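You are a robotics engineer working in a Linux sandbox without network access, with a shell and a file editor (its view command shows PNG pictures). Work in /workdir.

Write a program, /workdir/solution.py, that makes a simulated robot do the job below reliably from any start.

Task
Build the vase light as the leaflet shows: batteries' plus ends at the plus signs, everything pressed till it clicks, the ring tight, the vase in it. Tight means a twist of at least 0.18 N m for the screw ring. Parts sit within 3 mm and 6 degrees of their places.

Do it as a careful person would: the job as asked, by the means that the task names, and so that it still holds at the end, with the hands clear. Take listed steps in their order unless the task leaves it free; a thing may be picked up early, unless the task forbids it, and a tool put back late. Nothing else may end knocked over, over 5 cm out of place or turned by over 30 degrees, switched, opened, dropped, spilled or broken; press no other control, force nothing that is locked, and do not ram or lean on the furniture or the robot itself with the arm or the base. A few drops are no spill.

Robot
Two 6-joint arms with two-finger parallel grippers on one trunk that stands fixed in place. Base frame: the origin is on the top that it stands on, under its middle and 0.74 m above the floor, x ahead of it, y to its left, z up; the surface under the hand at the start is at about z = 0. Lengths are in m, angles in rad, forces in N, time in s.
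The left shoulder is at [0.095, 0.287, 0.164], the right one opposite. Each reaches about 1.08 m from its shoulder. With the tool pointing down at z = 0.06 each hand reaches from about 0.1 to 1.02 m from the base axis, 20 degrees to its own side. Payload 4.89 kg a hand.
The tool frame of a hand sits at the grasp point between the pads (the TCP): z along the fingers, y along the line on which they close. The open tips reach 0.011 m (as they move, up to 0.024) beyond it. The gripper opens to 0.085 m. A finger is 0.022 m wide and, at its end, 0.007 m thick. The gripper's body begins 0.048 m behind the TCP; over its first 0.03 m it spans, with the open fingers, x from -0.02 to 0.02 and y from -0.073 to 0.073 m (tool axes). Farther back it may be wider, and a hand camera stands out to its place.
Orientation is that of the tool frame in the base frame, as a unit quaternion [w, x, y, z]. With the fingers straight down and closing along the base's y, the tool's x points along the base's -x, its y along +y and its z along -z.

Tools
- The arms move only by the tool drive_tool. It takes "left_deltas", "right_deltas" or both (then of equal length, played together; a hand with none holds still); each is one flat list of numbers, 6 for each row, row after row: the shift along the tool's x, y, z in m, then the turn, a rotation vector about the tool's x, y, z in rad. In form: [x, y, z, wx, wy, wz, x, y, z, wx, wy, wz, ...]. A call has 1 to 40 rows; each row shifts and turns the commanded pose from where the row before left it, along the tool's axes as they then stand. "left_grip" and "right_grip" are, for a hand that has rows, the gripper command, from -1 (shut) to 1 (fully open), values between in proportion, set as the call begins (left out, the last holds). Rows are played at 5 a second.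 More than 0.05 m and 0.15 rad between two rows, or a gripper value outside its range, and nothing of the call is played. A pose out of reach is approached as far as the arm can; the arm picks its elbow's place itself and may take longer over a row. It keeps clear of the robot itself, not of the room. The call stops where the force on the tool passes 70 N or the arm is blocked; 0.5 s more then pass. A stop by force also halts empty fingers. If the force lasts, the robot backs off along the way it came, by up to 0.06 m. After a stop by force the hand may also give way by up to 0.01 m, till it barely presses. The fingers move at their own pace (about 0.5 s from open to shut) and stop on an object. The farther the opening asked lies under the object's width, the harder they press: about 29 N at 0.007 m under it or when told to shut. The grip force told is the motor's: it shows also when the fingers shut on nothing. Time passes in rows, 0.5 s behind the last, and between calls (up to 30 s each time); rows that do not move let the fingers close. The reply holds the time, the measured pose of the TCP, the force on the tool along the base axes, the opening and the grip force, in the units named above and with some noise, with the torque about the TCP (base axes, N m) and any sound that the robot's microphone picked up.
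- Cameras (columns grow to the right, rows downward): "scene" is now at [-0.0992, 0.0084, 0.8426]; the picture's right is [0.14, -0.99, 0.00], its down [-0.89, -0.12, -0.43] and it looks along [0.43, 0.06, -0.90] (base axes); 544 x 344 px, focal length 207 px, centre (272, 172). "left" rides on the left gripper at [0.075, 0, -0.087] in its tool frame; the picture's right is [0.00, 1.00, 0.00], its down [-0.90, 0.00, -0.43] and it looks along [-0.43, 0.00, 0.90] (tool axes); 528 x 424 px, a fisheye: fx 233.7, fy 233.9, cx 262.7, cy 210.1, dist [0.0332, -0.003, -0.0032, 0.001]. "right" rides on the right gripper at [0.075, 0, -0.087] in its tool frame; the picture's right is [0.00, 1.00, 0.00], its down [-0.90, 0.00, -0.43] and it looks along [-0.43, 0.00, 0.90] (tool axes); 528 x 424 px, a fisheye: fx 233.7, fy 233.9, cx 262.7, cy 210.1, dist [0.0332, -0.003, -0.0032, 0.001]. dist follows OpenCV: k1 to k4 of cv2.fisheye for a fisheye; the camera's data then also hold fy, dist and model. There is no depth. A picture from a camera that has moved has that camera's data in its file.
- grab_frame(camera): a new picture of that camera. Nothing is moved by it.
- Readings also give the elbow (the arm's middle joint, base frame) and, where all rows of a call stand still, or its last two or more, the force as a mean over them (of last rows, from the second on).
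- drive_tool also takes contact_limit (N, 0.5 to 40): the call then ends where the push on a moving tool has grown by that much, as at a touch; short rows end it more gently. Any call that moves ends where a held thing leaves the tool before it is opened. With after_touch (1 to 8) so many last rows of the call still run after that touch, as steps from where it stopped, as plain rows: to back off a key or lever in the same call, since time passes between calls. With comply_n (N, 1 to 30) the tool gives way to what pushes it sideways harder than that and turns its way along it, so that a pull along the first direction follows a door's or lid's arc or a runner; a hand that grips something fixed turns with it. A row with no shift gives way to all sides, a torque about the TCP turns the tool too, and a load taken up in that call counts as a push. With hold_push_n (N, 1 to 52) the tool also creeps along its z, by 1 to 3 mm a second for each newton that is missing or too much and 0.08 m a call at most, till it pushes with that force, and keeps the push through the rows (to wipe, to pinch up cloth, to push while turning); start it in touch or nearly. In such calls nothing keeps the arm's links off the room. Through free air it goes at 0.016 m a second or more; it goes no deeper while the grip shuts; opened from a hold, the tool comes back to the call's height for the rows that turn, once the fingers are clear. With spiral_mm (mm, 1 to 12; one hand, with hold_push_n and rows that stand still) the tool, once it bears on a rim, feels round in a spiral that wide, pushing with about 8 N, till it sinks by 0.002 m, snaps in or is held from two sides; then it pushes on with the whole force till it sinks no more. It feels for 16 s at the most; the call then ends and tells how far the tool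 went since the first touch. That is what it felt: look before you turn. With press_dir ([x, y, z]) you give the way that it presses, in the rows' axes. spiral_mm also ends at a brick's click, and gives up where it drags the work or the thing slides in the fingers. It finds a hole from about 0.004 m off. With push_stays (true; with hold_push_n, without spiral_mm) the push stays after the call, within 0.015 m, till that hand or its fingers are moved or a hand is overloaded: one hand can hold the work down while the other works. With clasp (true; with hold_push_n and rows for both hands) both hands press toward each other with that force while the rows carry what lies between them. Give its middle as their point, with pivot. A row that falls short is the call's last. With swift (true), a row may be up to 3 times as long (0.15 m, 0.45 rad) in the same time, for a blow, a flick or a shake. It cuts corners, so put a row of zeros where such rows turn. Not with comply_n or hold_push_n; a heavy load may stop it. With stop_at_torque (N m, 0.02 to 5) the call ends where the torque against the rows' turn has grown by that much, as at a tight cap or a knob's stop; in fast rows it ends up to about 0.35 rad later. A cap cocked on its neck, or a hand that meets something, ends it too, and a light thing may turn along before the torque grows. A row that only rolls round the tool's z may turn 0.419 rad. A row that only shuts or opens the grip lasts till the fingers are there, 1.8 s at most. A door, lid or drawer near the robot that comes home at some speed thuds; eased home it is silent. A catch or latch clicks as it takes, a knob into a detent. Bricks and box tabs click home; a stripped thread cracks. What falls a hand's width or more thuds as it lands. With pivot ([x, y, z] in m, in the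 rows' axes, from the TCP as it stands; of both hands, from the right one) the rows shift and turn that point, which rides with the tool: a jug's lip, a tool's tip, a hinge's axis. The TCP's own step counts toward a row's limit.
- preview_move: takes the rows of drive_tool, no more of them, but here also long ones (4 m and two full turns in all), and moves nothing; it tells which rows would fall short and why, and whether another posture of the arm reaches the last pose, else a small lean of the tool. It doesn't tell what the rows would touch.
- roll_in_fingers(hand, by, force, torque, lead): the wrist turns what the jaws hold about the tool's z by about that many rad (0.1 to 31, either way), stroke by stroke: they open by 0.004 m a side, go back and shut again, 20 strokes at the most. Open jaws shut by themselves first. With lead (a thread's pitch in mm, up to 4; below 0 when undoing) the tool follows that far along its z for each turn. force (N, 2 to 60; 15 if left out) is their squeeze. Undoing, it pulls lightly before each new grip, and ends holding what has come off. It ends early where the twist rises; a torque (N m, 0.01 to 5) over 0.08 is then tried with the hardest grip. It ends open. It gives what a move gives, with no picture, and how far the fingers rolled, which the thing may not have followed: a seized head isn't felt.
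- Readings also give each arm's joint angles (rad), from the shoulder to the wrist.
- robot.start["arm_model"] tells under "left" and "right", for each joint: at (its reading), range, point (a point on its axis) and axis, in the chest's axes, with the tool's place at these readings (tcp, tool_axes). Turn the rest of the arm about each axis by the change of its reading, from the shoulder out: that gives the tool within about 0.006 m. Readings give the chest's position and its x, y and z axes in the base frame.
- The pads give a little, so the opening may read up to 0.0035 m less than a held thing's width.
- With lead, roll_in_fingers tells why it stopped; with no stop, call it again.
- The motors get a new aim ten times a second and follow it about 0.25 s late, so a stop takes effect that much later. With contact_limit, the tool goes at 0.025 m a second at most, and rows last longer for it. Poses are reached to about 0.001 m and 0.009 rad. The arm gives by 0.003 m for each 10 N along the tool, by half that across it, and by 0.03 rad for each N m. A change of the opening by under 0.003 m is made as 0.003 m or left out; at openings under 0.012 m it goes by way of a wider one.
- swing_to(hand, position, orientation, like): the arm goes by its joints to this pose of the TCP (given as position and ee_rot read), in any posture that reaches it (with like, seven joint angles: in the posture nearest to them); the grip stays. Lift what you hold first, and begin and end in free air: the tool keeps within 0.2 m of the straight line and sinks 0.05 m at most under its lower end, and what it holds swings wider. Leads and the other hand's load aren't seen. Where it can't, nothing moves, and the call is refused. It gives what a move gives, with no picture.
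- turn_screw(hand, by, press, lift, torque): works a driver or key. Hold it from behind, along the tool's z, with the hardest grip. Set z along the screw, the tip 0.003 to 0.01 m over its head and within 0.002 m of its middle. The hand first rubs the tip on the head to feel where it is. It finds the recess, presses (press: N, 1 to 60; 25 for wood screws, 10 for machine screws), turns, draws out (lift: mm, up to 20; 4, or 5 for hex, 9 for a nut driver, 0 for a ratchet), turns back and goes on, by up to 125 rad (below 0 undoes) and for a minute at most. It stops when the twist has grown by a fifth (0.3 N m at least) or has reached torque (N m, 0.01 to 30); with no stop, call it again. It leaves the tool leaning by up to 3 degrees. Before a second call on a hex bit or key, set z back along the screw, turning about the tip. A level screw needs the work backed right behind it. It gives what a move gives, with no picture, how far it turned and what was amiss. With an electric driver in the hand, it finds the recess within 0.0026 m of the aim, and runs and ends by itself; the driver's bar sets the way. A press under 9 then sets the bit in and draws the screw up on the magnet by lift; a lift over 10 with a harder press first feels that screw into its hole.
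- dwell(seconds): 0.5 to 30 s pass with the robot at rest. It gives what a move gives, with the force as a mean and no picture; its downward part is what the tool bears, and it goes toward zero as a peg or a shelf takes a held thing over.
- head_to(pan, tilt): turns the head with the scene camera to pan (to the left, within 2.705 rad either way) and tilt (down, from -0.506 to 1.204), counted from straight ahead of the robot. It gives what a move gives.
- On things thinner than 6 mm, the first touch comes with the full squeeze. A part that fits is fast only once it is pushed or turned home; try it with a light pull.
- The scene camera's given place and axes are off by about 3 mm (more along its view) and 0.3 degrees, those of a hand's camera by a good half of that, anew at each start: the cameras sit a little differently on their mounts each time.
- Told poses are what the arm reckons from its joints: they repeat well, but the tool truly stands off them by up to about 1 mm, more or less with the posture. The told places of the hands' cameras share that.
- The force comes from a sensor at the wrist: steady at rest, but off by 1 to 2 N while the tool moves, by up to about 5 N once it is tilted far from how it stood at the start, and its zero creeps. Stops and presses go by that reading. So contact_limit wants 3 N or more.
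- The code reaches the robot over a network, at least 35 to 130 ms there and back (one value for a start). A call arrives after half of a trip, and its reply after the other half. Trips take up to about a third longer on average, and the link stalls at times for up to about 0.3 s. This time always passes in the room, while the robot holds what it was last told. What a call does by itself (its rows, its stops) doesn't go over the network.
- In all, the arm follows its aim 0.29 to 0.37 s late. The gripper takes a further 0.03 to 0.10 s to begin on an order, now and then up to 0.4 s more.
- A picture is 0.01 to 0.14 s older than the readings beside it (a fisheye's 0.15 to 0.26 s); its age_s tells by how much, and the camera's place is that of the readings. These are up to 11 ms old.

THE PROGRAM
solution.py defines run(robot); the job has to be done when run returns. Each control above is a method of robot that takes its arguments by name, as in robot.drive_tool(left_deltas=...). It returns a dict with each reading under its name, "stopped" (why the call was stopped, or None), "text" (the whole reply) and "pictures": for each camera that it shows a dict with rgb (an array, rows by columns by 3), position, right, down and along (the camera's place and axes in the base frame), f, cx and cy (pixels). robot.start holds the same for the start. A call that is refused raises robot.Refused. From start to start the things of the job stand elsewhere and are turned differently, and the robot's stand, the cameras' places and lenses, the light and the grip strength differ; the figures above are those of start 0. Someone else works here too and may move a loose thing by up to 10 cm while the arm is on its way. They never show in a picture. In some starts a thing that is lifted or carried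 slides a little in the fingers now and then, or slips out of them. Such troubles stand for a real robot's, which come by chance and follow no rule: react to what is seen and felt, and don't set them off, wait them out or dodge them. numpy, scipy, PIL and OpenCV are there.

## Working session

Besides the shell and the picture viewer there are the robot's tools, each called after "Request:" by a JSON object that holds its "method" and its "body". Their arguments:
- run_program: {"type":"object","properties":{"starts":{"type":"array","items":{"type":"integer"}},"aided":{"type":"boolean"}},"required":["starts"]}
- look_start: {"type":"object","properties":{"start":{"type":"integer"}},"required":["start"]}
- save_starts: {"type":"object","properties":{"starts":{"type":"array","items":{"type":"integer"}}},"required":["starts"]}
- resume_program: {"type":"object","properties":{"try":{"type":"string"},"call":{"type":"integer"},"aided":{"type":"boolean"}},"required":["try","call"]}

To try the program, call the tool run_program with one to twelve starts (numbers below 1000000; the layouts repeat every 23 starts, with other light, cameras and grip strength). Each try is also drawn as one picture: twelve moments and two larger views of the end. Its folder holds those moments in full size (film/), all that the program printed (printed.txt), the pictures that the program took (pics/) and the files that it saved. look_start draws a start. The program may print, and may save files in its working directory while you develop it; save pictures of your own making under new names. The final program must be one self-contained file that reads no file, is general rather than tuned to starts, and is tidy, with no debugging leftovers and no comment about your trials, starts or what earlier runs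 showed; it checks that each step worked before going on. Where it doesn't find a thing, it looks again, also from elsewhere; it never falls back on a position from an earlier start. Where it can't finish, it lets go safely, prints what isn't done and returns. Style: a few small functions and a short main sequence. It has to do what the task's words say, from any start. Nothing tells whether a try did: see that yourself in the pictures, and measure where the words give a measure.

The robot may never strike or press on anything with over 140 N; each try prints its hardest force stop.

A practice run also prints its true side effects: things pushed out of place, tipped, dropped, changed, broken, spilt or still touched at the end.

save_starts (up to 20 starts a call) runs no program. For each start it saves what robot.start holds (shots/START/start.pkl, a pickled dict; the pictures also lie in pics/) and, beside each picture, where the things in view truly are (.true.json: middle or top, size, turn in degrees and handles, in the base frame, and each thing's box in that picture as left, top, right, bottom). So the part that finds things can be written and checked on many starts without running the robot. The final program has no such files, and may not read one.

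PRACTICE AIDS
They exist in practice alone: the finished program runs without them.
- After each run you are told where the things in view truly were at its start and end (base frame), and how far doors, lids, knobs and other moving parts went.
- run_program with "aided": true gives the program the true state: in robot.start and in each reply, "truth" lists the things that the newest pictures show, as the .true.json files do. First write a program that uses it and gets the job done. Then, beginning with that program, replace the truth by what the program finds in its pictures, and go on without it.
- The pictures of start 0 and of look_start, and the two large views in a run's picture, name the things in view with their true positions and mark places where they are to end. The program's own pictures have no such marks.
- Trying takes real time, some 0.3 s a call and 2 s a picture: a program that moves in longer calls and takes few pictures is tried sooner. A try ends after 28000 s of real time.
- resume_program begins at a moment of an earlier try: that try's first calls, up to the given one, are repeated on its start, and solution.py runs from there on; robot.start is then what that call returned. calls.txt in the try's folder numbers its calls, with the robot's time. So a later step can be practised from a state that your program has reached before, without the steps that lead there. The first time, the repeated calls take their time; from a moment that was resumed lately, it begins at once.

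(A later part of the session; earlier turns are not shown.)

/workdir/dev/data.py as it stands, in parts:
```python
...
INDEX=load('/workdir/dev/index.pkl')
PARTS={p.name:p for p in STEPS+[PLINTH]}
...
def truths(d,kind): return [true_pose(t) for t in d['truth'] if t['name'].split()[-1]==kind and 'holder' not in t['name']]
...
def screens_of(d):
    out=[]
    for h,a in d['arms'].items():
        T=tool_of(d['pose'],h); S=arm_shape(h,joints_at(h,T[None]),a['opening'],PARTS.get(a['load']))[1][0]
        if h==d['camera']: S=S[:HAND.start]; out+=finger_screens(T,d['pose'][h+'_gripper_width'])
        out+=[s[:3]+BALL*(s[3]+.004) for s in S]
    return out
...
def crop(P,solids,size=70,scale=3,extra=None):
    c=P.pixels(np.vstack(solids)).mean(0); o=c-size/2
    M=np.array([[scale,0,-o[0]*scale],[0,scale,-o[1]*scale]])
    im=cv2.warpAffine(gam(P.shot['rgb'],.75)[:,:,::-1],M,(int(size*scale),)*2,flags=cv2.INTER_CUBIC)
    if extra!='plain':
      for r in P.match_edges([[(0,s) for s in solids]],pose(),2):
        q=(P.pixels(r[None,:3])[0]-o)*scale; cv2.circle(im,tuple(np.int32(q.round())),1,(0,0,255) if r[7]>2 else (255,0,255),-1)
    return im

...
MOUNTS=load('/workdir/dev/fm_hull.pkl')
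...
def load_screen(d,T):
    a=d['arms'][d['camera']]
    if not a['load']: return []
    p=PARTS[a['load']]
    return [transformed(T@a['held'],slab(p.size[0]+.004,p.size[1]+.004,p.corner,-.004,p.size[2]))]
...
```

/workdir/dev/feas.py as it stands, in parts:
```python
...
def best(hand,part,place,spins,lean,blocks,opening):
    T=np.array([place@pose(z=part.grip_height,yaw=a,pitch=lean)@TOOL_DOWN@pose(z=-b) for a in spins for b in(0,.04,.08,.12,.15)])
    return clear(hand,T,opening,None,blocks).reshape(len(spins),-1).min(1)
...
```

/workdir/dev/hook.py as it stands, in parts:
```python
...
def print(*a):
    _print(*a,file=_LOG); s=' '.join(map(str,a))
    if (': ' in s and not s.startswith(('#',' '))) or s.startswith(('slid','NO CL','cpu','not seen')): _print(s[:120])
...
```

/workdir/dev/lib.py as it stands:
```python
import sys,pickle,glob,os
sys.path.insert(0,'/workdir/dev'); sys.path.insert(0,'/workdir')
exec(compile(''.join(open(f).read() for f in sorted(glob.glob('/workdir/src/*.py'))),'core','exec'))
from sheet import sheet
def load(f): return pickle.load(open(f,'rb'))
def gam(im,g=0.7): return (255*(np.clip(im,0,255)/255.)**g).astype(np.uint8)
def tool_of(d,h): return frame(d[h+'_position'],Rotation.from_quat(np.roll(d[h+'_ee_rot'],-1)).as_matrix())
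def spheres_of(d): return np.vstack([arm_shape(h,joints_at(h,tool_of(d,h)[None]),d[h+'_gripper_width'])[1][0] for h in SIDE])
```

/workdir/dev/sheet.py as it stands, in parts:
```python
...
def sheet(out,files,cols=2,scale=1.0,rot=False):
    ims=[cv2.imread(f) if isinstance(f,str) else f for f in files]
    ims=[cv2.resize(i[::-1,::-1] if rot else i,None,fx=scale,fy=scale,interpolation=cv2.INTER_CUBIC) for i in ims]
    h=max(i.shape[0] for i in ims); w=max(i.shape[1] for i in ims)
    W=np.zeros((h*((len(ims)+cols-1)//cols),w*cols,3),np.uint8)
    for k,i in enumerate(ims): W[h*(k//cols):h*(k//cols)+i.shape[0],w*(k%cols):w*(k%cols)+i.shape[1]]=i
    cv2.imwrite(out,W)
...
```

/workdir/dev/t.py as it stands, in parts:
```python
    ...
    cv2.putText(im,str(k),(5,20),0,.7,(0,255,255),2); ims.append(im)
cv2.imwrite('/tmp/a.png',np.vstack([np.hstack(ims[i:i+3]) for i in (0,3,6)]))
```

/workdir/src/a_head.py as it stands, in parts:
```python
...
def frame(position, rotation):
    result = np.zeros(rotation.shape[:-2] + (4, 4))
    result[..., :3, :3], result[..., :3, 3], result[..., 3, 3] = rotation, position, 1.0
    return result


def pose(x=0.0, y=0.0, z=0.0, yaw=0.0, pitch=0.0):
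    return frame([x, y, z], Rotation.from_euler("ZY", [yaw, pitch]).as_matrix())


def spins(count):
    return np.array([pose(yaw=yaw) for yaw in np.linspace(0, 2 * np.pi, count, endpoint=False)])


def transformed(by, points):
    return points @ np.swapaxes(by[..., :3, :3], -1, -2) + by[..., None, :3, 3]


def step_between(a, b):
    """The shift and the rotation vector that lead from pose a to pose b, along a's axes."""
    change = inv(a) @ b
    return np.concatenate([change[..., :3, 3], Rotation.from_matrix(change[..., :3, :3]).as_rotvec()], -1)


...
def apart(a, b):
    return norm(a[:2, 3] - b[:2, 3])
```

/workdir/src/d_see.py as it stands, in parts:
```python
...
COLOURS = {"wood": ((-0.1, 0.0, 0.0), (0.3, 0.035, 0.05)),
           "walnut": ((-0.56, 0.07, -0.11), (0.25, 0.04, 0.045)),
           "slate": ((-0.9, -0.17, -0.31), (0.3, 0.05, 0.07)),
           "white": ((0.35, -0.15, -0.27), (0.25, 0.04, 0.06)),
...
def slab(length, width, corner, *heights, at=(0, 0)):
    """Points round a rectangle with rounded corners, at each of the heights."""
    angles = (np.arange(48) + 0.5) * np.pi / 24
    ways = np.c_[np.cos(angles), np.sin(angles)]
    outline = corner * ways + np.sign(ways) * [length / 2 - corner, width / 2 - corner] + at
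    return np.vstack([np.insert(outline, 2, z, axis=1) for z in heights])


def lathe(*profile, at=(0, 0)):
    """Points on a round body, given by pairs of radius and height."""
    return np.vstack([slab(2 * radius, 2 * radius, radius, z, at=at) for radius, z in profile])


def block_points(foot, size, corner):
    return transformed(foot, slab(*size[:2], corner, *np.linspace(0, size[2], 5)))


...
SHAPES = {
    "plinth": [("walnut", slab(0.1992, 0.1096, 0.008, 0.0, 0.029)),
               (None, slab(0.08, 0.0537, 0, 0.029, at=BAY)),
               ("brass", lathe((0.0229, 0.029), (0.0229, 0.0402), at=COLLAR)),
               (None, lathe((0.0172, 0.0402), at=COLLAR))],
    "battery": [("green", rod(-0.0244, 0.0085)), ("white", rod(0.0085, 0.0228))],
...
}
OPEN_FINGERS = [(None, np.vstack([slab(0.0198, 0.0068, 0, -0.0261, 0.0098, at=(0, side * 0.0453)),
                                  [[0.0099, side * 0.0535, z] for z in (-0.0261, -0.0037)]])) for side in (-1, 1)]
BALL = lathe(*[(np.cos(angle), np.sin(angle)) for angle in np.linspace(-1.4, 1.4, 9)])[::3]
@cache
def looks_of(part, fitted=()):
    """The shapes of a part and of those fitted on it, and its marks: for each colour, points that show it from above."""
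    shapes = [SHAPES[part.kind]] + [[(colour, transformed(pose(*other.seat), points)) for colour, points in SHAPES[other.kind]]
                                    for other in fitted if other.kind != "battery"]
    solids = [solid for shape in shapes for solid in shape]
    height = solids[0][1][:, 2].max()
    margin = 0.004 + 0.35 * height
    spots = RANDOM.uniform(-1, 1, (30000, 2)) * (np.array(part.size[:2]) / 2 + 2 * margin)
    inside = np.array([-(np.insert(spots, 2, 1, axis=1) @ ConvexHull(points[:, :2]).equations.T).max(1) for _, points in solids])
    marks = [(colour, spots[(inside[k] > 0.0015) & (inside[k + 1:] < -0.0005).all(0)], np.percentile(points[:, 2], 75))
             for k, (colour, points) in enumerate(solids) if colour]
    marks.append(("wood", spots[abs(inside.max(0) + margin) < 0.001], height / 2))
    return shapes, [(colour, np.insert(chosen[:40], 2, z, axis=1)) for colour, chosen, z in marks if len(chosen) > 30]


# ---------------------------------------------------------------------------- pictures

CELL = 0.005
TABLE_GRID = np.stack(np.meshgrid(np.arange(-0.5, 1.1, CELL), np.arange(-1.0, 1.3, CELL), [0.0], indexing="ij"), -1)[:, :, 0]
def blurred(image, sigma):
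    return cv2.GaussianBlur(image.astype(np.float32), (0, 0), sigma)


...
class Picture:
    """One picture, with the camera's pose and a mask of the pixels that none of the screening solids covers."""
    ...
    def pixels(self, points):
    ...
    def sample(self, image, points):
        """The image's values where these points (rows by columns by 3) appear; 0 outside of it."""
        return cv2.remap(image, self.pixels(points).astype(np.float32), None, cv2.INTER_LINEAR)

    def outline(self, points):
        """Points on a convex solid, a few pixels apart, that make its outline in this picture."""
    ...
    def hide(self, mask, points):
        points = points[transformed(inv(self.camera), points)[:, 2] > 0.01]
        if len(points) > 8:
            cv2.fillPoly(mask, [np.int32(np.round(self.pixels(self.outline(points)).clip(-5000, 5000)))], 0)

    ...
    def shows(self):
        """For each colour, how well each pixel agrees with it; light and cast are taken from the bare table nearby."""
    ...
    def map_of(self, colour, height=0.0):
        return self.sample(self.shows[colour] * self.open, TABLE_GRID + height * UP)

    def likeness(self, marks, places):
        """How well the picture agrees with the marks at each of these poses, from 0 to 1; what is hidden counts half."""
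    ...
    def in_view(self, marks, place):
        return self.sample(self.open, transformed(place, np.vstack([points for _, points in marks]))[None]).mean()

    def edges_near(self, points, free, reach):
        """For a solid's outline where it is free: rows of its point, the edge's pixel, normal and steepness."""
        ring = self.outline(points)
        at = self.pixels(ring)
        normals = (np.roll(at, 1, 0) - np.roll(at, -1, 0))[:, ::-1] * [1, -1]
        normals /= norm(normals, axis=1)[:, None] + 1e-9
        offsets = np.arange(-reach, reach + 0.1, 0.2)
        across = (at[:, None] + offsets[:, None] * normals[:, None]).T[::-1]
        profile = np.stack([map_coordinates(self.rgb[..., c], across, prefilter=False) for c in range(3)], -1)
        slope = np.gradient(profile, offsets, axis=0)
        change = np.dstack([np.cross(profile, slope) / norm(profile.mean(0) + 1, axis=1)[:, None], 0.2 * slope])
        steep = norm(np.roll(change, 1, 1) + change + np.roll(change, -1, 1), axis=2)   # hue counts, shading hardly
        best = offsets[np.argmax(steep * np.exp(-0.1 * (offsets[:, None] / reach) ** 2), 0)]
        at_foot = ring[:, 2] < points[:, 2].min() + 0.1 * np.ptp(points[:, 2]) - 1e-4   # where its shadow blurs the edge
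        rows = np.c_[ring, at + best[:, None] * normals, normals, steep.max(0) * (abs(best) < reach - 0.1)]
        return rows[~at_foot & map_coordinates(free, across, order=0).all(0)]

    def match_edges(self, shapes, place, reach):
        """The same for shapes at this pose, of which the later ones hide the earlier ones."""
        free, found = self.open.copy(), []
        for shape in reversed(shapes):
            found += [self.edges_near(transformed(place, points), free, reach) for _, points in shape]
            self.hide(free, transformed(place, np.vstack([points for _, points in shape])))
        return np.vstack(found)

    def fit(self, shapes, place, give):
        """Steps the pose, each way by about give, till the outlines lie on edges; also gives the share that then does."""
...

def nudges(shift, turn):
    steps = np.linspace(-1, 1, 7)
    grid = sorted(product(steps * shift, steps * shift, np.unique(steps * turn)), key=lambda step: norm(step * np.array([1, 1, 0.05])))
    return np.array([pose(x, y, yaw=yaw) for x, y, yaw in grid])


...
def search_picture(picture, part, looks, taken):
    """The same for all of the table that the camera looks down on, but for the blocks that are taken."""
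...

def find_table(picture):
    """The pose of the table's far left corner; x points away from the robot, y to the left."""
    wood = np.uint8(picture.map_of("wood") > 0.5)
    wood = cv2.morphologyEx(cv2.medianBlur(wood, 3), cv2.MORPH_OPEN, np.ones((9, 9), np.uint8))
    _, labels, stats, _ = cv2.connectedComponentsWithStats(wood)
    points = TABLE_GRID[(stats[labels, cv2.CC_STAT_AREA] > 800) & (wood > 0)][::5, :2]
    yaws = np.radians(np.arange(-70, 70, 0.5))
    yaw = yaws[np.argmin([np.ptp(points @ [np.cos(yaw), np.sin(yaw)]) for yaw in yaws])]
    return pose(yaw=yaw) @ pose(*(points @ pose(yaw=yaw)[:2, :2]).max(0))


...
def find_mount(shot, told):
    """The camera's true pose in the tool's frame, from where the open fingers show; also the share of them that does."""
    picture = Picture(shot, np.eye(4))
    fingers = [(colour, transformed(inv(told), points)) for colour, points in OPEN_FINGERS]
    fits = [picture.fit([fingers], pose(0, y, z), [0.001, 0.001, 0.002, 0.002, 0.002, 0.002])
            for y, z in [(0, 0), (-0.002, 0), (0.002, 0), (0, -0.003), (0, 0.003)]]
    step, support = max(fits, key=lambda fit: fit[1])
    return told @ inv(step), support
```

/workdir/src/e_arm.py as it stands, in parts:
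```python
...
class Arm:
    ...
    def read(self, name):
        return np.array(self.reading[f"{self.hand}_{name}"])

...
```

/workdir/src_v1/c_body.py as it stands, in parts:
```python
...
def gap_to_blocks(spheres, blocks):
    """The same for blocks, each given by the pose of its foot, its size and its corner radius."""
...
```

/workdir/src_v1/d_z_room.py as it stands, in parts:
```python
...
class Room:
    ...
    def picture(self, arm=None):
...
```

```bash
cd /workdir; cat > dev/evn.py <<'EOF'
from data import *
import time,collections
from multiprocessing import Pool
ORDER=[PLINTH,COVER,VASE,RING,CAP,PUCK,KNOB,BATTERY,SECOND_BATTERY]
def one(r):
    if r['camera']=='scene' or (r['run'],r['camera']) not in MOUNTS: return []
    d=load('/workdir/'+r['f']); T=tool_of(d['pose'],d['camera']); t0=time.process_time()
    fixed=CAMERA_POST+[(d['leaflet']@LEAFLET_LEAN@pose(0.05),(0.1,0.43,0.31),0.0)]
    P=Picture(d['pic'],T@MOUNTS[r['run'],r['camera']],screens_of(d)+load_screen(d,T)+[block_points(*b) for b in fixed])
    out=[]; taken=list(fixed); fitted=tuple(PARTS[n] for n in d['fitted']); used=[]
    for p in ORDER:
        if p in fitted or any(a['load']==p.name for a in d['arms'].values()): continue
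        looks=looks_of(p,fitted if p==PLINTH else ()); P.last=(0,0)
        f=search_picture(P,p,looks,taken); ts=[t for t in truths(d,p.kind) if t[2,3]<.0105 and not any(t_ is not None and apart(t,t_)<.012 for t_ in used)]
        if f is not None:
            taken.append((f,p.size,p.corner))
            t=min(ts,key=lambda t:apart(t,f),default=None)
            if p.kind=='battery': used.append(f)
            if t is None or apart(t,f)>.012: out.append(('FP',p.kind,r['f'],f,P.last,None))
            else: out.append(('ok',p.kind,r['f'],f,P.last,step_between(t,f)))
        else:
            for t in ts[:1]:
                v=P.in_view(looks[1],t); ang=apart(t,P.camera)/P.camera[2,3]
                if v>.7 and ang<.85: out.append(('miss',p.kind,r['f'],t,P.last,(v,ang)))
    out.append(('time','',r['f'],None,time.process_time()-t0,None))
    return out
if __name__=='__main__':
    step=int(sys.argv[1]); R=[x for o in Pool(2).map(one,INDEX[::step],4) for x in o]; pickle.dump(R,open('/tmp/evn.pkl','wb'))
    print('time',np.percentile([x[4] for x in R if x[0]=='time'],[50,90,100]))
    for k in SHAPES:
        c=collections.Counter(x[0] for x in R if x[1]==k); E=np.array([x[5] for x in R if x[1]==k and x[0]=='ok']); L=np.array([x[4] for x in R if x[1]==k and x[0]=='ok'])
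        print(k,dict(c),'err',np.percentile(norm(E[:,:2],axis=1)*1000,[50,95,100]),'like',np.percentile(L[:,0],[0,5,50]),'sup',np.percentile(L[:,1],[0,5,50]))
EOF
export OMP_NUM_THREADS=1 OPENBLAS_NUM_THREADS=1; time python3 dev/evn.py 3
```

```text
time [0.29 0.39 0.53]
plinth {'ok': 124, 'miss': 15, 'FP': 1} err [0.8  2.22 9.69] like [0.56 0.63 0.87] sup [0.57 0.75 0.9 ]
battery {'ok': 65} err [0.83 2.17 4.85] like [0.55 0.71 0.87] sup [0.75 0.89 0.97]
cover {'ok': 46, 'FP': 4} err [1.34 7.47 8.34] like [0.73 0.85 0.92] sup [0.59 0.66 1.  ]
puck {'ok': 43, 'miss': 5, 'FP': 1} err [0.89 2.22 3.42] like [0.68 0.79 0.88] sup [0.85 0.91 1.  ]
cap {'ok': 64, 'FP': 6, 'miss': 1} err [1.   1.97 2.82] like [0.85 0.86 0.95] sup [0.67 0.92 1.  ]
ring {'ok': 48, 'miss': 3} err [ 0.82  7.53 10.77] like [0.68 0.7  0.85] sup [0.58 0.66 0.92]
knob {'ok': 63, 'FP': 4, 'miss': 1} err [0.84 2.18 3.6 ] like [0.83 0.87 0.91] sup [0.58 0.75 0.92]
vase {'ok': 32, 'miss': 7, 'FP': 3} err [ 1.1   6.96 11.4 ] like [0.64 0.67 0.79] sup [0.57 0.61 0.78]
real	0m38.246s
user	1m13.487s
sys	0m1.502s
```

```bash
cd /workdir; cat > dev/shown.py <<'EOF'
from data import *
R=load('/tmp/evn.pkl'); what=sys.argv[1]; ims=[]
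for x in R:
    if x[0]!=what or (len(sys.argv)>2 and x[1] not in sys.argv[2:]): continue
    d=load('/workdir/'+x[2]); P=Picture(d['pic'],tool_of(d['pose'],d['camera'])@MOUNTS[x[2].split('/')[1],d['camera']])
    S=[transformed(x[3],s) for _,s in SHAPES[x[1]]]; size=max(60,1.5*np.ptp(P.pixels(np.vstack(S)),axis=0).max())
    im=cv2.resize(crop(P,S,size,200/size),(200,200))
    cv2.putText(im,f"{x[1]} {x[4][0]:.2f} {x[4][1]:.2f}",(2,12),0,.45,(0,255,255),1); cv2.putText(im,x[2][5:-4].replace('start',''),(2,195),0,.45,(0,255,255),1); ims.append(im)
sheet('/tmp/a.png',ims[:40],8); print(len(ims))
EOF
python3 dev/shown.py FP; cp /tmp/a.png /tmp/b.png; python3 dev/shown.py miss
```

```text
19
32
```

View /tmp/b.png

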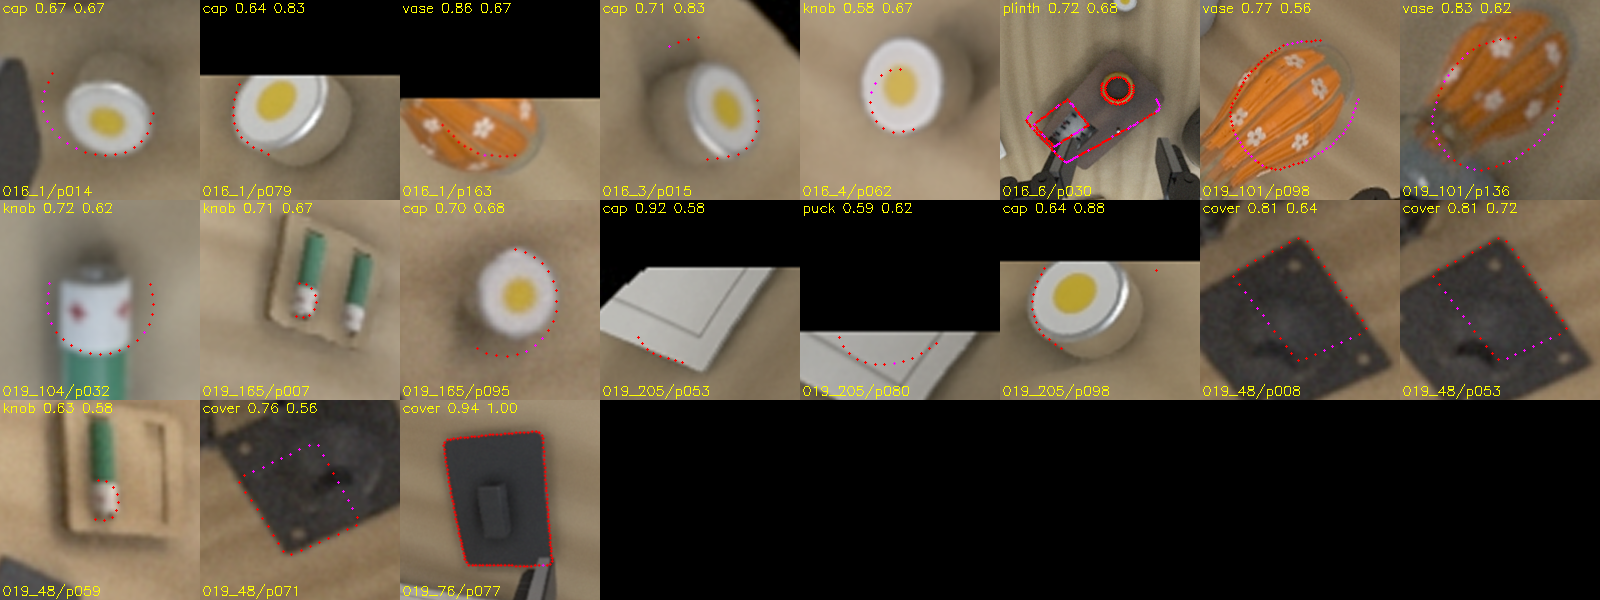

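View /tmp/a.png

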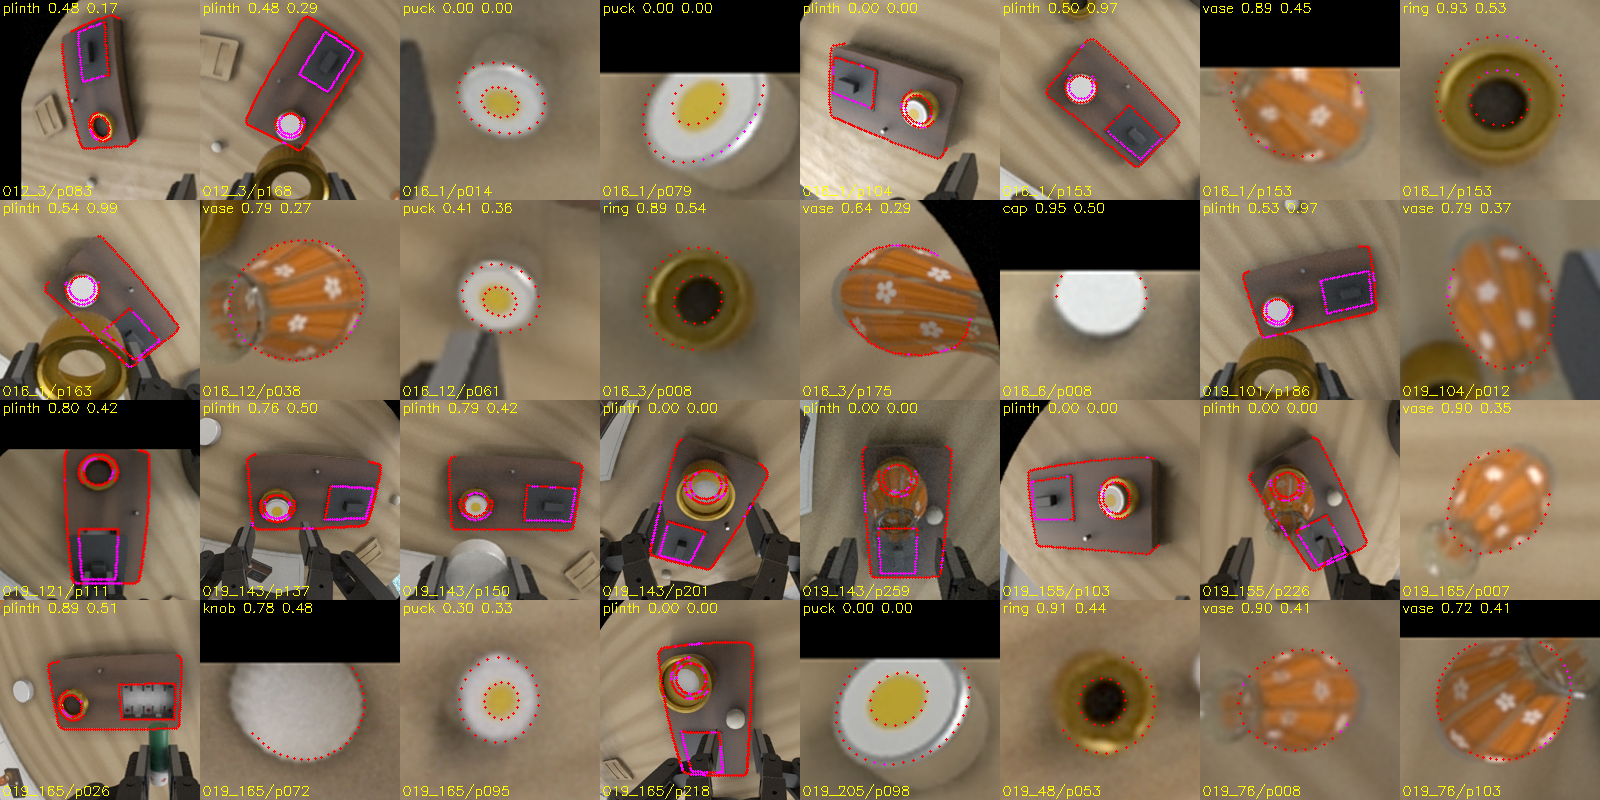

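```bash
cd /workdir; cat > dev/t.py <<'EOF'
from data import *
import collections
from multiprocessing import Pool
def one(r):
    if r['camera']=='scene' or (r['run'],r['camera']) not in MOUNTS: return []
    d=load('/workdir/'+r['f']); T=tool_of(d['pose'],d['camera'])
    P=Picture(d['pic'],T@MOUNTS[r['run'],r['camera']],screens_of(d)+load_screen(d,T)); out=[]; fitted=tuple(PARTS[n] for n in d['fitted'])
    for p in [PLINTH,COVER,VASE,RING,CAP,PUCK,KNOB,BATTERY]:
        if p in fitted: continue
        looks=looks_of(p,fitted if p==PLINTH else ())
        for t in truths(d,p.kind):
            if t[2,3]>.0105 or apart(t,P.camera)/P.camera[2,3]>.85 or P.in_view(looks[1],t)<.6: continue
            for i,m in enumerate(looks[1]): out.append(((p.kind,len(fitted) if p==PLINTH else 0,i,m[0]),P.likeness([m],t[None])[0]))
    return out
D=collections.defaultdict(list)
for o in Pool(2).map(one,INDEX[::2],4):
    for k,v in o: D[k].append(v)
for k in sorted(D): print(k,len(D[k]),np.percentile(D[k],[0,5,25,50]))
EOF
export OMP_NUM_THREADS=1 OPENBLAS_NUM_THREADS=1; time python3 dev/t.py
```

```text
('battery', 0, 0, 'green') 67 [0.58 0.69 0.82 0.89]
('battery', 0, 1, 'white') 67 [0.48 0.63 0.69 0.75]
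('battery', 0, 2, 'wood') 67 [0.91 0.94 0.95 0.96]
('cap', 0, 0, 'white') 75 [0.88 0.94 0.95 0.96]
('cap', 0, 1, 'wood') 75 [0.67 0.83 0.93 0.95]
('cover', 0, 0, 'slate') 56 [0.53 0.76 0.87 0.91]
('cover', 0, 1, 'wood') 56 [0.7  0.78 0.94 0.95]
('knob', 0, 0, 'cream') 84 [0.59 0.63 0.78 0.84]
('knob', 0, 1, 'wood') 84 [0.91 0.93 0.95 0.96]
('plinth', 0, 0, 'walnut') 83 [0.43 0.58 0.78 0.86]
('plinth', 0, 1, 'brass') 83 [0.39 0.7  0.91 0.94]
('plinth', 0, 2, 'wood') 83 [0.74 0.83 0.91 0.95]
('plinth', 1, 0, 'walnut') 18 [0.55 0.64 0.74 0.8 ]
('plinth', 1, 1, 'brass') 18 [0.64 0.68 0.88 0.9 ]
('plinth', 1, 2, 'wood') 18 [0.63 0.71 0.77 0.85]
('plinth', 2, 0, 'walnut') 12 [0.75 0.76 0.77 0.83]
('plinth', 2, 1, 'brass') 12 [0.93 0.93 0.93 0.95]
('plinth', 2, 2, 'wood') 12 [0.88 0.89 0.91 0.94]
('plinth', 3, 0, 'walnut') 20 [0.32 0.42 0.67 0.79]
('plinth', 3, 1, 'brass') 20 [0.1  0.61 0.85 0.92]
('plinth', 3, 2, 'slate') 20 [0.9  0.91 0.93 0.95]
('plinth', 3, 3, 'wood') 20 [0.68 0.76 0.91 0.93]
('plinth', 4, 0, 'walnut') 18 [0.27 0.27 0.63 0.77]
('plinth', 4, 1, 'brass') 18 [0.4  0.42 0.49 0.58]
('plinth', 4, 2, 'slate') 18 [0.36 0.4  0.78 0.9 ]
('plinth', 4, 3, 'white') 18 [0.76 0.77 0.77 0.8 ]
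('plinth', 4, 4, 'yellow') 18 [0.81 0.85 0.91 0.93]
('plinth', 4, 5, 'wood') 18 [0.84 0.86 0.91 0.93]
('plinth', 5, 0, 'walnut') 14 [0.59 0.63 0.74 0.78]
('plinth', 5, 1, 'brass') 14 [0.05 0.05 0.08 0.12]
('plinth', 5, 2, 'slate') 14 [0.69 0.8  0.89 0.92]
('plinth', 5, 3, 'white') 14 [0.5  0.77 0.95 0.96]
('plinth', 5, 4, 'wood') 14 [0.71 0.81 0.91 0.94]
('plinth', 6, 0, 'walnut') 14 [0.23 0.34 0.46 0.63]
('plinth', 6, 1, 'slate') 14 [0.5  0.57 0.89 0.91]
('plinth', 6, 2, 'brass') 14 [0.64 0.65 0.7  0.78]
('plinth', 6, 3, 'wood') 14 [0.68 0.76 0.85 0.93]
('plinth', 7, 0, 'walnut') 12 [0.4  0.42 0.61 0.72]
('plinth', 7, 1, 'slate') 12 [0.36 0.57 0.84 0.94]
('plinth', 7, 2, 'brass') 12 [0.5  0.5  0.54 0.73]
('plinth', 7, 3, 'cream') 12 [0.38 0.46 0.57 0.76]
('plinth', 7, 4, 'wood') 12 [0.73 0.73 0.85 0.94]
('plinth', 8, 0, 'walnut') 3 [0.39 0.4  0.42 0.44]
('plinth', 8, 1, 'slate') 3 [0.62 0.64 0.7  0.78]
('plinth', 8, 2, 'cream') 3 [0.74 0.75 0.79 0.84]
('plinth', 8, 3, 'orange') 3 [0.29 0.31 0.39 0.48]
('plinth', 8, 4, 'wood') 3 [0.74 0.74 0.75 0.77]
('puck', 0, 0, 'white') 73 [0.65 0.73 0.77 0.83]
('puck', 0, 1, 'yellow') 73 [0.33 0.65 0.77 0.88]
('puck', 0, 2, 'wood') 73 [0.84 0.89 0.95 0.96]
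('ring', 0, 0, 'brass') 58 [0.63 0.65 0.73 0.8 ]
('ring', 0, 1, 'wood') 58 [0.73 0.74 0.86 0.95]
('vase', 0, 0, 'orange') 52 [0.38 0.45 0.54 0.63]
('vase', 0, 1, 'wood') 52 [0.57 0.66 0.81 0.9 ]
real	0m18.500s
user	0m33.062s
sys	0m3.086s
```

```bash
cd /workdir; python3 - <<'EOF'
s=open('src/d_see.py').read()
s=s.replace('''"walnut": ((-0.56, 0.07, -0.11), (0.25, 0.04, 0.045)),
''','''"walnut": ((-0.6, 0.06, -0.11), (0.35, 0.05, 0.055)),
           "grey": ((-0.5, -0.17, -0.29), (0.7, 0.06, 0.08)),
''')
s=s.replace('''               (None, slab(0.08, 0.0537, 0, 0.029, at=BAY)),
               ("brass", lathe((0.0229, 0.029)''','''               ("grey", slab(0.08, 0.0537, 0, 0.029, at=BAY)),
               (None, lathe((0.0229, 0.029)''')
a=s.index('@cache\ndef looks_of'); b=s.index('# ---------------------------------------------------------------------------- pictures')
s=s[:a]+'''def shapes_of(part, fitted=()):
    """The solids of a part, and those of each part fitted on it."""
    return [[transformed(place, points) for _, points in SHAPES[each.kind]]
            for each, place in [(part, pose())] + [(other, pose(*other.seat)) for other in fitted if other.kind != "battery"]]


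@cache
def marks_of(part):
    """For each of a part's colours, points that show it from above; the last ones lie on the table round it."""
    solids = SHAPES[part.kind]
    height = solids[0][1][:, 2].max()
    margin = 0.004 + 0.35 * height
    spots = RANDOM.uniform(-1, 1, (30000, 2)) * (np.array(part.size[:2]) / 2 + 2 * margin)
    inside = np.array([-(np.insert(spots, 2, 1, axis=1) @ ConvexHull(points[:, :2]).equations.T).max(1) for _, points in solids])
    marks = [(colour, spots[(inside[k] > 0.002) & (inside[k + 1:] < -0.003).all(0)], np.percentile(points[:, 2], 75))
             for k, (colour, points) in enumerate(solids) if colour]
    marks.append(("wood", spots[abs(inside.max(0) + margin) < 0.001], height / 2))
    return [(colour, np.insert(chosen[:40], 2, z, axis=1)) for colour, chosen, z in marks]


'''+s[b:]
s=s.replace('''for _, points in shape]
            self.hide(free, transformed(place, np.vstack([points for _, points in shape])))''','''for points in shape]
            self.hide(free, transformed(place, np.vstack(shape)))''')
s=s.replace('''    def edges_near(''','''    def centred(self, colour, points, place, steps):
        """The pose, one of the steps away, at which the solid's outline best fences in its colour."""
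        middle, image = points.mean(0), self.shows[colour] * self.open
        rim = transformed(inv(place), self.outline(transformed(place, points))) - middle
        inner, outer = (self.sample(image, transformed(place @ steps, middle + scale * rim)).mean(1) for scale in (0.85, 1.15))
        return place @ steps[np.argmax(inner - outer > (inner - outer).max() - 0.01)]

    def edges_near(''')
a=s.index('def nudges'); b=s.index('def find_table')
s=s[:a]+'''@cache
def nudges(turn):
    """Small steps on the table, the smallest first."""
    shifts = np.linspace(-0.012, 0.012, 11)
    grid = sorted(product(shifts, shifts, np.unique(np.linspace(-turn, turn, 7))), key=lambda step: norm(np.multiply(step, [1, 1, 0.05])))
    return np.array([pose(x, y, yaw=yaw) for x, y, yaw in grid])


def candidates(spots, turns):
    return (frame(spots, np.tile(np.eye(3), (len(spots), 1, 1)))[:, None] @ turns).reshape(-1, 4, 4)


def find_part(picture, part, guess, fitted=()):
    """The part's pose near the guess, and how sure the picture is of it, from 0 to 1."""
    shapes, turn = shapes_of(part, fitted), 0 if part.is_round else 0.12
    place = picture.centred(*SHAPES[part.kind][0], guess, nudges(turn))
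    if part.kind == "battery":  # in its holder, or on the table
        height = picture.fit(shapes, place, [0.004, 0.004, 0.004, 0, 0, turn])[0][2, 3]
        place[2, 3] = IN_HOLDER * (height > IN_HOLDER / 2)
    place, support = picture.fit(shapes, place, [0.004, 0.004, 0, 0, 0, turn])
    picture.last=(picture.likeness(marks_of(part), place[None])[0], support)
    return place, support * picture.likeness(marks_of(part), place[None])[0]


def best_guess(picture, part, taken):
    """Where on the table that the camera looks down on, outside of the taken blocks, the part's colours show best."""
    colour, points = marks_of(part)[0]
    shown = blurred(picture.map_of(colour, points[0, 2]), 0.2 * part.size[1] / CELL)
    among_wood = blurred(picture.map_of("wood"), 0.6 * part.size[0] / CELL) > 0.2
    steeply = norm(TABLE_GRID[..., :2] - picture.camera[:2, 3], axis=2) < 0.9 * picture.camera[2, 3]
    stride = 1 if part.is_round or part.kind == "battery" else 2
    spots = TABLE_GRID[::stride, ::stride][((shown > 0.25) & among_wood & steeply)[::stride, ::stride]]
    spots = spots[gap_to_blocks(np.insert(spots + 0.01 * UP, 3, 0, axis=1)[:, None], taken) > 0.003]
    if len(spots):
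        tries = candidates(spots + IN_HOLDER * (part.kind == "battery") * UP, spins(1 if part.is_round else 36))
        scores = picture.likeness(marks_of(part), tries)
        if scores.max() > 0.5:
            return tries[scores.argmax()]
    return None


'''+s[b:]
s=s.replace('''OPEN_FINGERS = [(None, np.vstack([slab(0.0198, 0.0068, 0, -0.0261, 0.0098, at=(0, side * 0.0453)),
                                  [[0.0099, side * 0.0535, z] for z in (-0.0261, -0.0037)]])) for side in (-1, 1)]''','''OPEN_FINGERS = [np.vstack([slab(0.0198, 0.0068, 0, -0.0261, 0.0098, at=(0, side * 0.0453)),
                           [[0.0099, side * 0.0535, z] for z in (-0.0261, -0.0037)]]) for side in (-1, 1)]''')
s=s.replace('[(colour, transformed(inv(told), points)) for colour, points in OPEN_FINGERS]','[transformed(inv(told), points) for points in OPEN_FINGERS]')
open('src/d_see.py','w').write(s)
s=open('dev/data.py').read()
s=s.replace("[[(0,s) for s in solids]]","[solids]")
open('dev/data.py','w').write(s)
s=open('dev/evn.py').read()
s=s.replace("[PLINTH,COVER,VASE,RING,CAP,PUCK,KNOB,BATTERY,SECOND_BATTERY]","[PLINTH,VASE,RING,COVER,BATTERY,SECOND_BATTERY,PUCK,CAP,KNOB]")
s=s.replace("looks=looks_of(p,fitted if p==PLINTH else ()); P.last=(0,0)","P.last=(0,0); f=best_guess(P,p,taken)\n        if f is not None:\n            f,sure=find_part(P,p,f,fitted if p==PLINTH else ()); P.last+=(P.in_view(marks_of(p),f),)\n            if sure<.4 or P.last[2]<.7: f=None")
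s=s.replace("f=search_picture(P,p,looks,taken); ","").replace("looks[1]","marks_of(p)").replace("if v>.7 and","if v>.75 and")
s=s.replace("'sup',np.percentile(L[:,1],[0,5,50])","'sup',np.percentile(L[:,1],[0,5,50]),'prod',np.percentile(L[:,0]*L[:,1],[0,2,5,50])")
open('dev/evn.py','w').write(s)
EOF
export OMP_NUM_THREADS=1 OPENBLAS_NUM_THREADS=1; time python3 dev/evn.py 1; python3 dev/shown.py FP; cp /tmp/a.png /tmp/b.png; python3 dev/shown.py miss
```

```text
time [0.32 0.46 0.63]
plinth {'ok': 298, 'miss': 26, 'FP': 19} err [ 1.43 10.01 11.96] like [0.66 0.74 0.86] sup [0.48 0.55 0.85] prod [0.41 0.42 0.45 0.71]
battery {'ok': 182, 'miss': 1} err [0.83 1.97 3.19] like [0.59 0.75 0.91] sup [0.79 0.91 0.97] prod [0.59 0.68 0.73 0.87]
cover {'ok': 123, 'FP': 8, 'miss': 1} err [1.17 5.28 8.8 ] like [0.72 0.81 0.94] sup [0.58 0.76 1.  ] prod [0.48 0.52 0.62 0.93]
puck {'ok': 146} err [0.91 2.61 3.38] like [0.73 0.85 0.94] sup [0.84 0.89 1.  ] prod [0.66 0.76 0.81 0.92]
cap {'ok': 177, 'miss': 2} err [1.04 2.29 4.16] like [0.77 0.85 0.95] sup [0.58 0.9  1.  ] prod [0.54 0.71 0.78 0.94]
ring {'ok': 120, 'miss': 1} err [ 0.79  2.82 10.7 ] like [0.53 0.72 0.87] sup [0.53 0.68 0.92] prod [0.4  0.47 0.53 0.76]
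knob {'ok': 195, 'FP': 3, 'miss': 1} err [0.88 2.31 3.48] like [0.76 0.86 0.92] sup [0.5  0.75 0.92] prod [0.46 0.62 0.64 0.85]
vase {'ok': 97, 'miss': 8} err [ 1.1   2.68 11.36] like [0.63 0.65 0.74] sup [0.52 0.6  0.79] prod [0.4  0.42 0.45 0.58]
30
40
real	2m9.181s
user	4m8.074s
sys	0m7.119s
```

View /tmp/b.png

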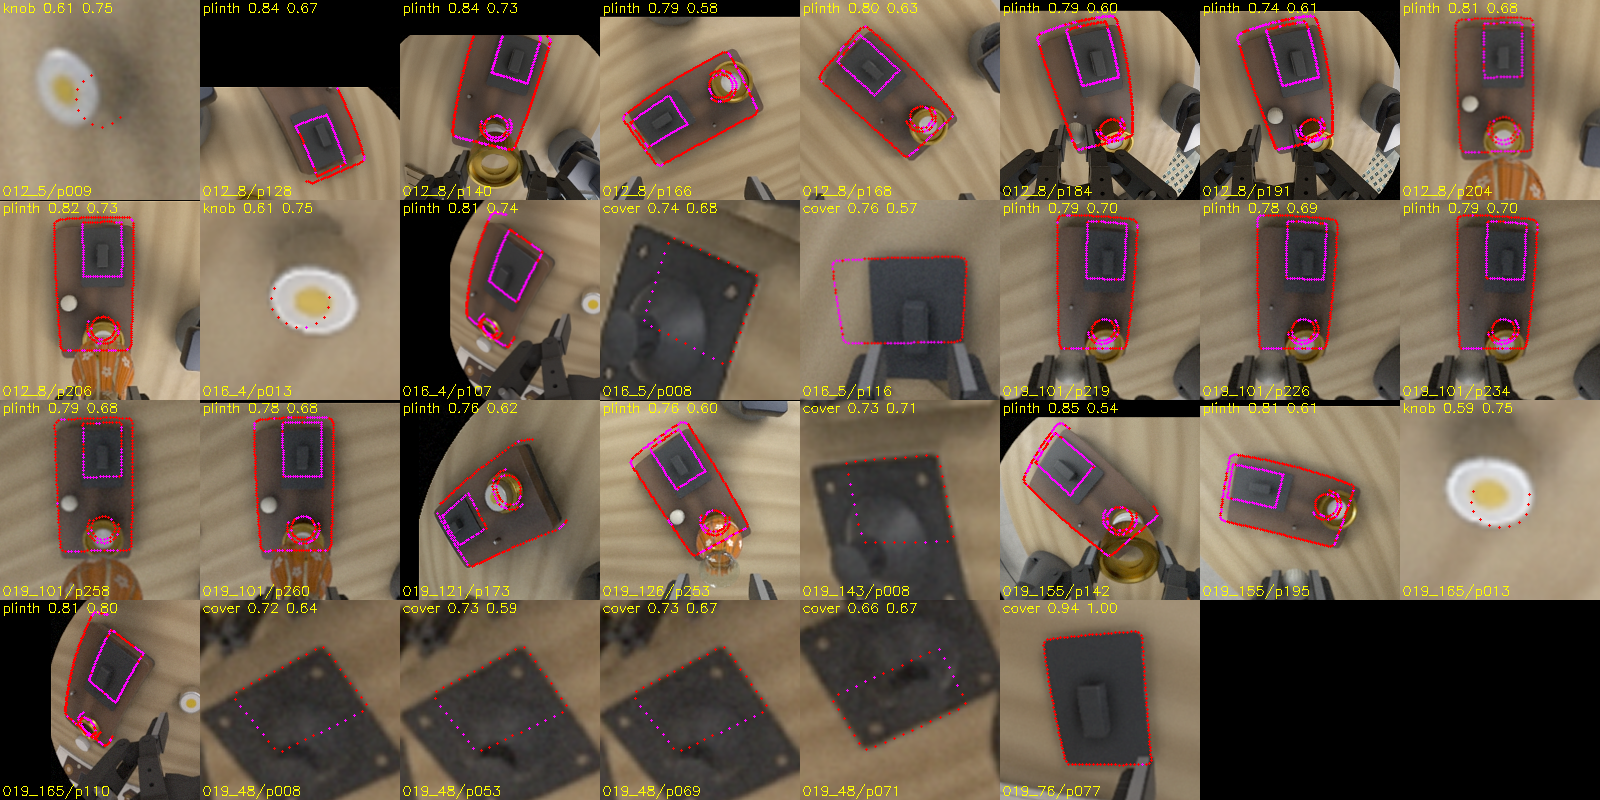

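View /tmp/a.png

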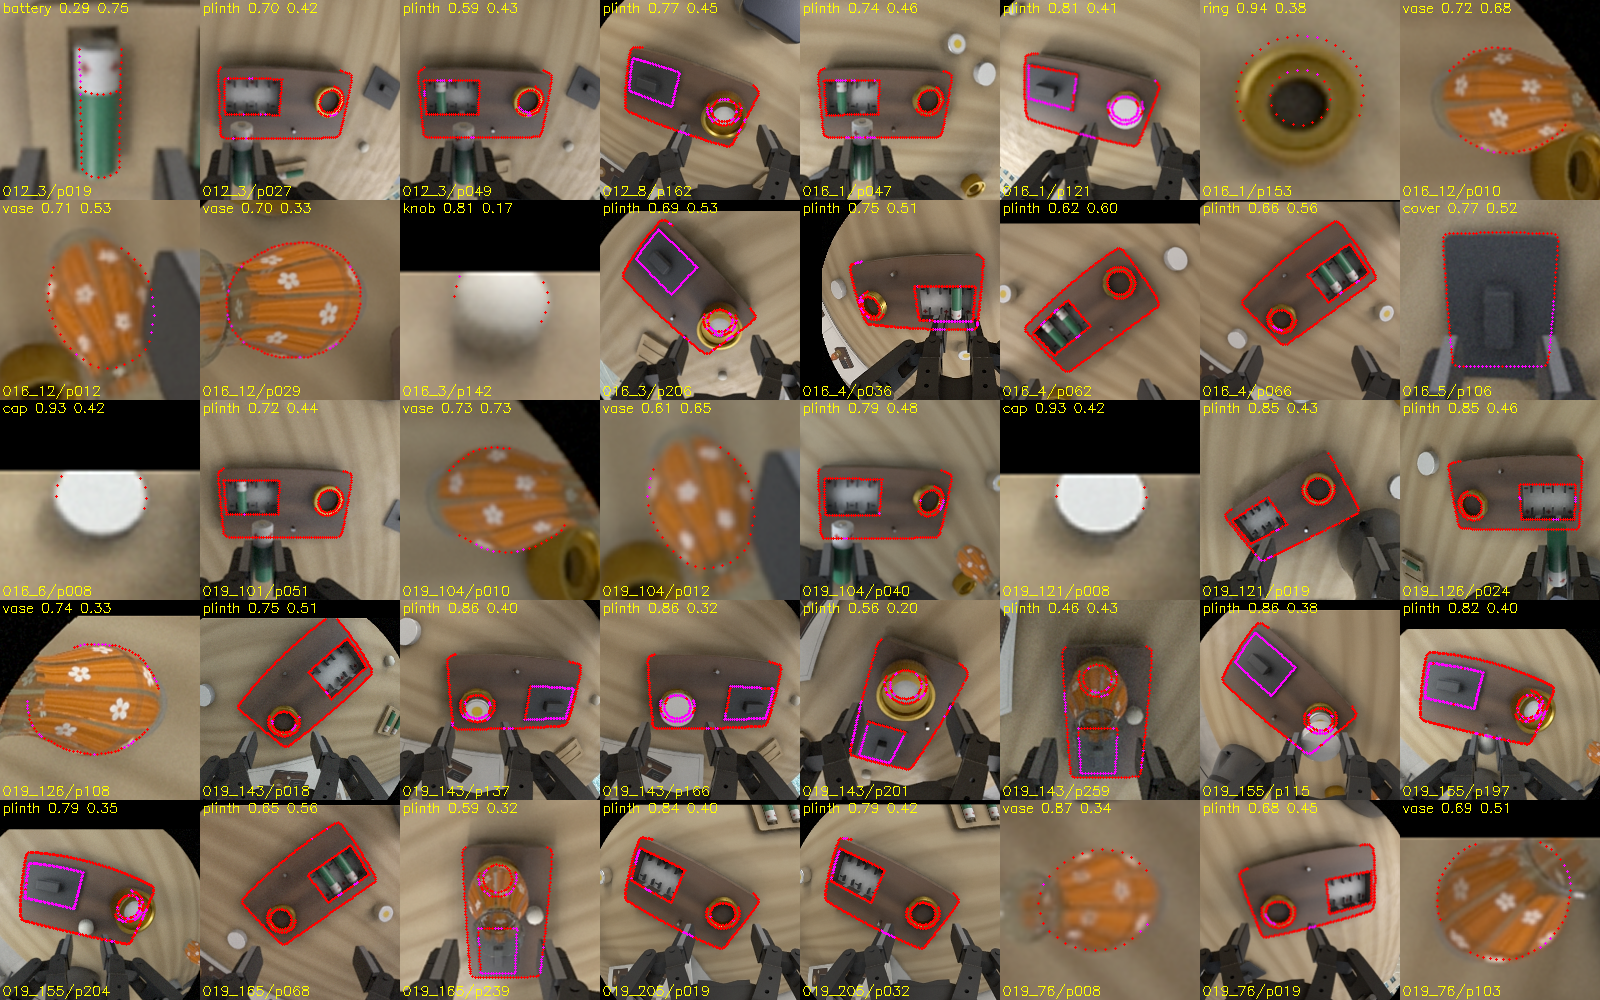

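```bash
cd /workdir; python3 - <<'EOF'
s=open('src/d_see.py').read()
a=s.index('        middle, image = points.mean(0)'); b=s.index('    def edges_near(')
s=s[:a]+'''        image = self.shows[colour] * self.open
        rim = transformed(inv(place), self.outline(transformed(place, points)))
        outward = 0.003 * (rim - points.mean(0)) / norm(rim - points.mean(0), axis=1)[:, None]
        inner, outer = (self.sample(image, transformed(place @ steps, ring)).mean(1) for ring in (rim - outward, rim + outward))
        return place @ steps[np.argmax(inner - outer > (inner - outer).max() - 0.01)]

'''+s[b:]
a=s.index('def find_part'); b=s.index('def best_guess')
s=s[:a]+'''def find_part(picture, part, guess, fitted=()):
    """How sure the picture is, from 0 to 1, that the part stands near the guess, and its pose there."""
    shapes, turn = shapes_of(part, fitted), 0 if part.is_round else 0.12
    finds = []
    for place in (guess.copy(), picture.centred(*SHAPES[part.kind][0], guess, nudges(turn))):
        if part.kind == "battery":  # in its holder, or on the table
            height = picture.fit(shapes, place, [0.004, 0.004, 0.004, 0, 0, turn])[0][2, 3]
            place[2, 3] = IN_HOLDER * (height > IN_HOLDER / 2)
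        place, support = picture.fit(shapes, place, [0.004, 0.004, 0, 0, 0, turn])
        finds.append((support * picture.likeness(marks_of(part), place[None])[0], place, support))
    f=max(finds, key=lambda find: find[0]); picture.last=(f[0]/(f[2]+1e-9),f[2])
    return max(finds, key=lambda find: find[0])[:2]


'''+s[b:]
open('src/d_see.py','w').write(s)
s=open('dev/evn.py').read()
s=s.replace("f,sure=find_part","sure,f=find_part")
s=s.replace("    out.append(('time'","""    for p in ORDER:
        if p in fitted or p==SECOND_BATTERY or r['who'] not in('home_in','seat'): continue
        for t in truths(d,p.kind):
            if t[2,3]<.0105 and apart(t,T)<(.1 if p==PLINTH else .012) and (p==PLINTH)==(r['load'] is not None or r['who']=='seat'):
                g=t@pose(*RANDOM.normal(0,.003,2),yaw=RANDOM.normal(0,.03)*(not p.is_round)); g[2,3]=IN_HOLDER*(g[2,3]>.004)
                sure,f=find_part(P,p,g,fitted if p==PLINTH else ()); e=step_between(t,f)
                out.append(('track' if sure>.45 and norm(e[:2])<.003 else 'bad',p.kind,r['f'],f,P.last,e))
    out.append(('time'""")
s+='''
        E=np.array([x[5] for x in R if x[1]==k and x[0] in('track','bad')]); L=np.array([x[4] for x in R if x[1]==k and x[0] in('track','bad')])
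        print('     track err',np.percentile(norm(E[:,:2],axis=1)*1000,[50,95,100]),'prod',np.percentile(L[:,0]*L[:,1],[0,2,5,50]),'FP',np.sort([x[4][0]*x[4][1] for x in R if x[1]==k and x[0]=='FP'])[-5:])
'''
open('dev/evn.py','w').write(s)
EOF
export OMP_NUM_THREADS=1 OPENBLAS_NUM_THREADS=1; time python3 dev/evn.py 1; python3 dev/shown.py bad; cp /tmp/a.png /tmp/b.png; python3 dev/shown.py FP plinth
```

```text
time [0.38 0.46 0.69]
plinth {'ok': 343, 'bad': 2, 'track': 272, 'FP': 3, 'miss': 3} err [0.74 1.86 4.35] like [0.66 0.76 0.88] sup [0.67 0.8  0.91] prod [0.48 0.6  0.63 0.8 ]
     track err [0.7  1.46 2.17] prod [0.36 0.54 0.57 0.73] FP [0.41 0.6  0.65]
battery {'ok': 181, 'miss': 1, 'track': 30} err [0.84 2.05 3.18] like [0.6  0.76 0.91] sup [0.79 0.91 0.97] prod [0.6  0.68 0.74 0.87]
     track err [0.61 1.15 2.01] prod [0.77 0.78 0.79 0.85] FP []
cover {'ok': 124, 'FP': 11, 'track': 38} err [ 1.13  5.28 10.97] like [0.72 0.82 0.94] sup [0.48 0.77 1.  ] prod [0.43 0.52 0.58 0.93]
     track err [0.8  1.42 1.56] prod [0.54 0.54 0.55 0.95] FP [0.48 0.49 0.49 0.52 0.94]
puck {'ok': 147, 'track': 27} err [0.93 2.57 3.38] like [0.73 0.85 0.94] sup [0.84 0.89 1.  ] prod [0.66 0.76 0.81 0.92]
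     track err [0.55 1.01 1.3 ] prod [0.8  0.81 0.83 0.93] FP []
cap {'ok': 180, 'track': 20, 'FP': 1} err [1.05 2.39 4.16] like [0.77 0.85 0.95] sup [0.5  0.89 1.  ] prod [0.47 0.66 0.77 0.94]
     track err [0.55 0.96 1.28] prod [0.94 0.94 0.94 0.96] FP [0.42]
ring {'ok': 123, 'track': 29} err [ 0.82  4.77 11.27] like [0.53 0.71 0.86] sup [0.53 0.67 0.92] prod [0.41 0.47 0.52 0.76]
     track err [0.6  1.3  1.37] prod [0.69 0.69 0.69 0.81] FP []
knob {'ok': 196, 'FP': 7, 'track': 18} err [0.94 2.19 4.09] like [0.76 0.86 0.93] sup [0.5  0.75 0.92] prod [0.46 0.6  0.64 0.85]
     track err [0.64 1.29 1.33] prod [0.86 0.86 0.87 0.93] FP [0.41 0.42 0.42 0.45 0.45]
vase {'ok': 97, 'FP': 2, 'track': 16, 'miss': 7} err [1.14 2.62 6.47] like [0.63 0.65 0.75] sup [0.57 0.62 0.8 ] prod [0.4  0.41 0.45 0.59]
     track err [0.64 1.49 1.79] prod [0.47 0.48 0.49 0.59] FP [0.44 0.46]
2
3
real	2m20.825s
user	4m32.791s
sys	0m5.947s
```

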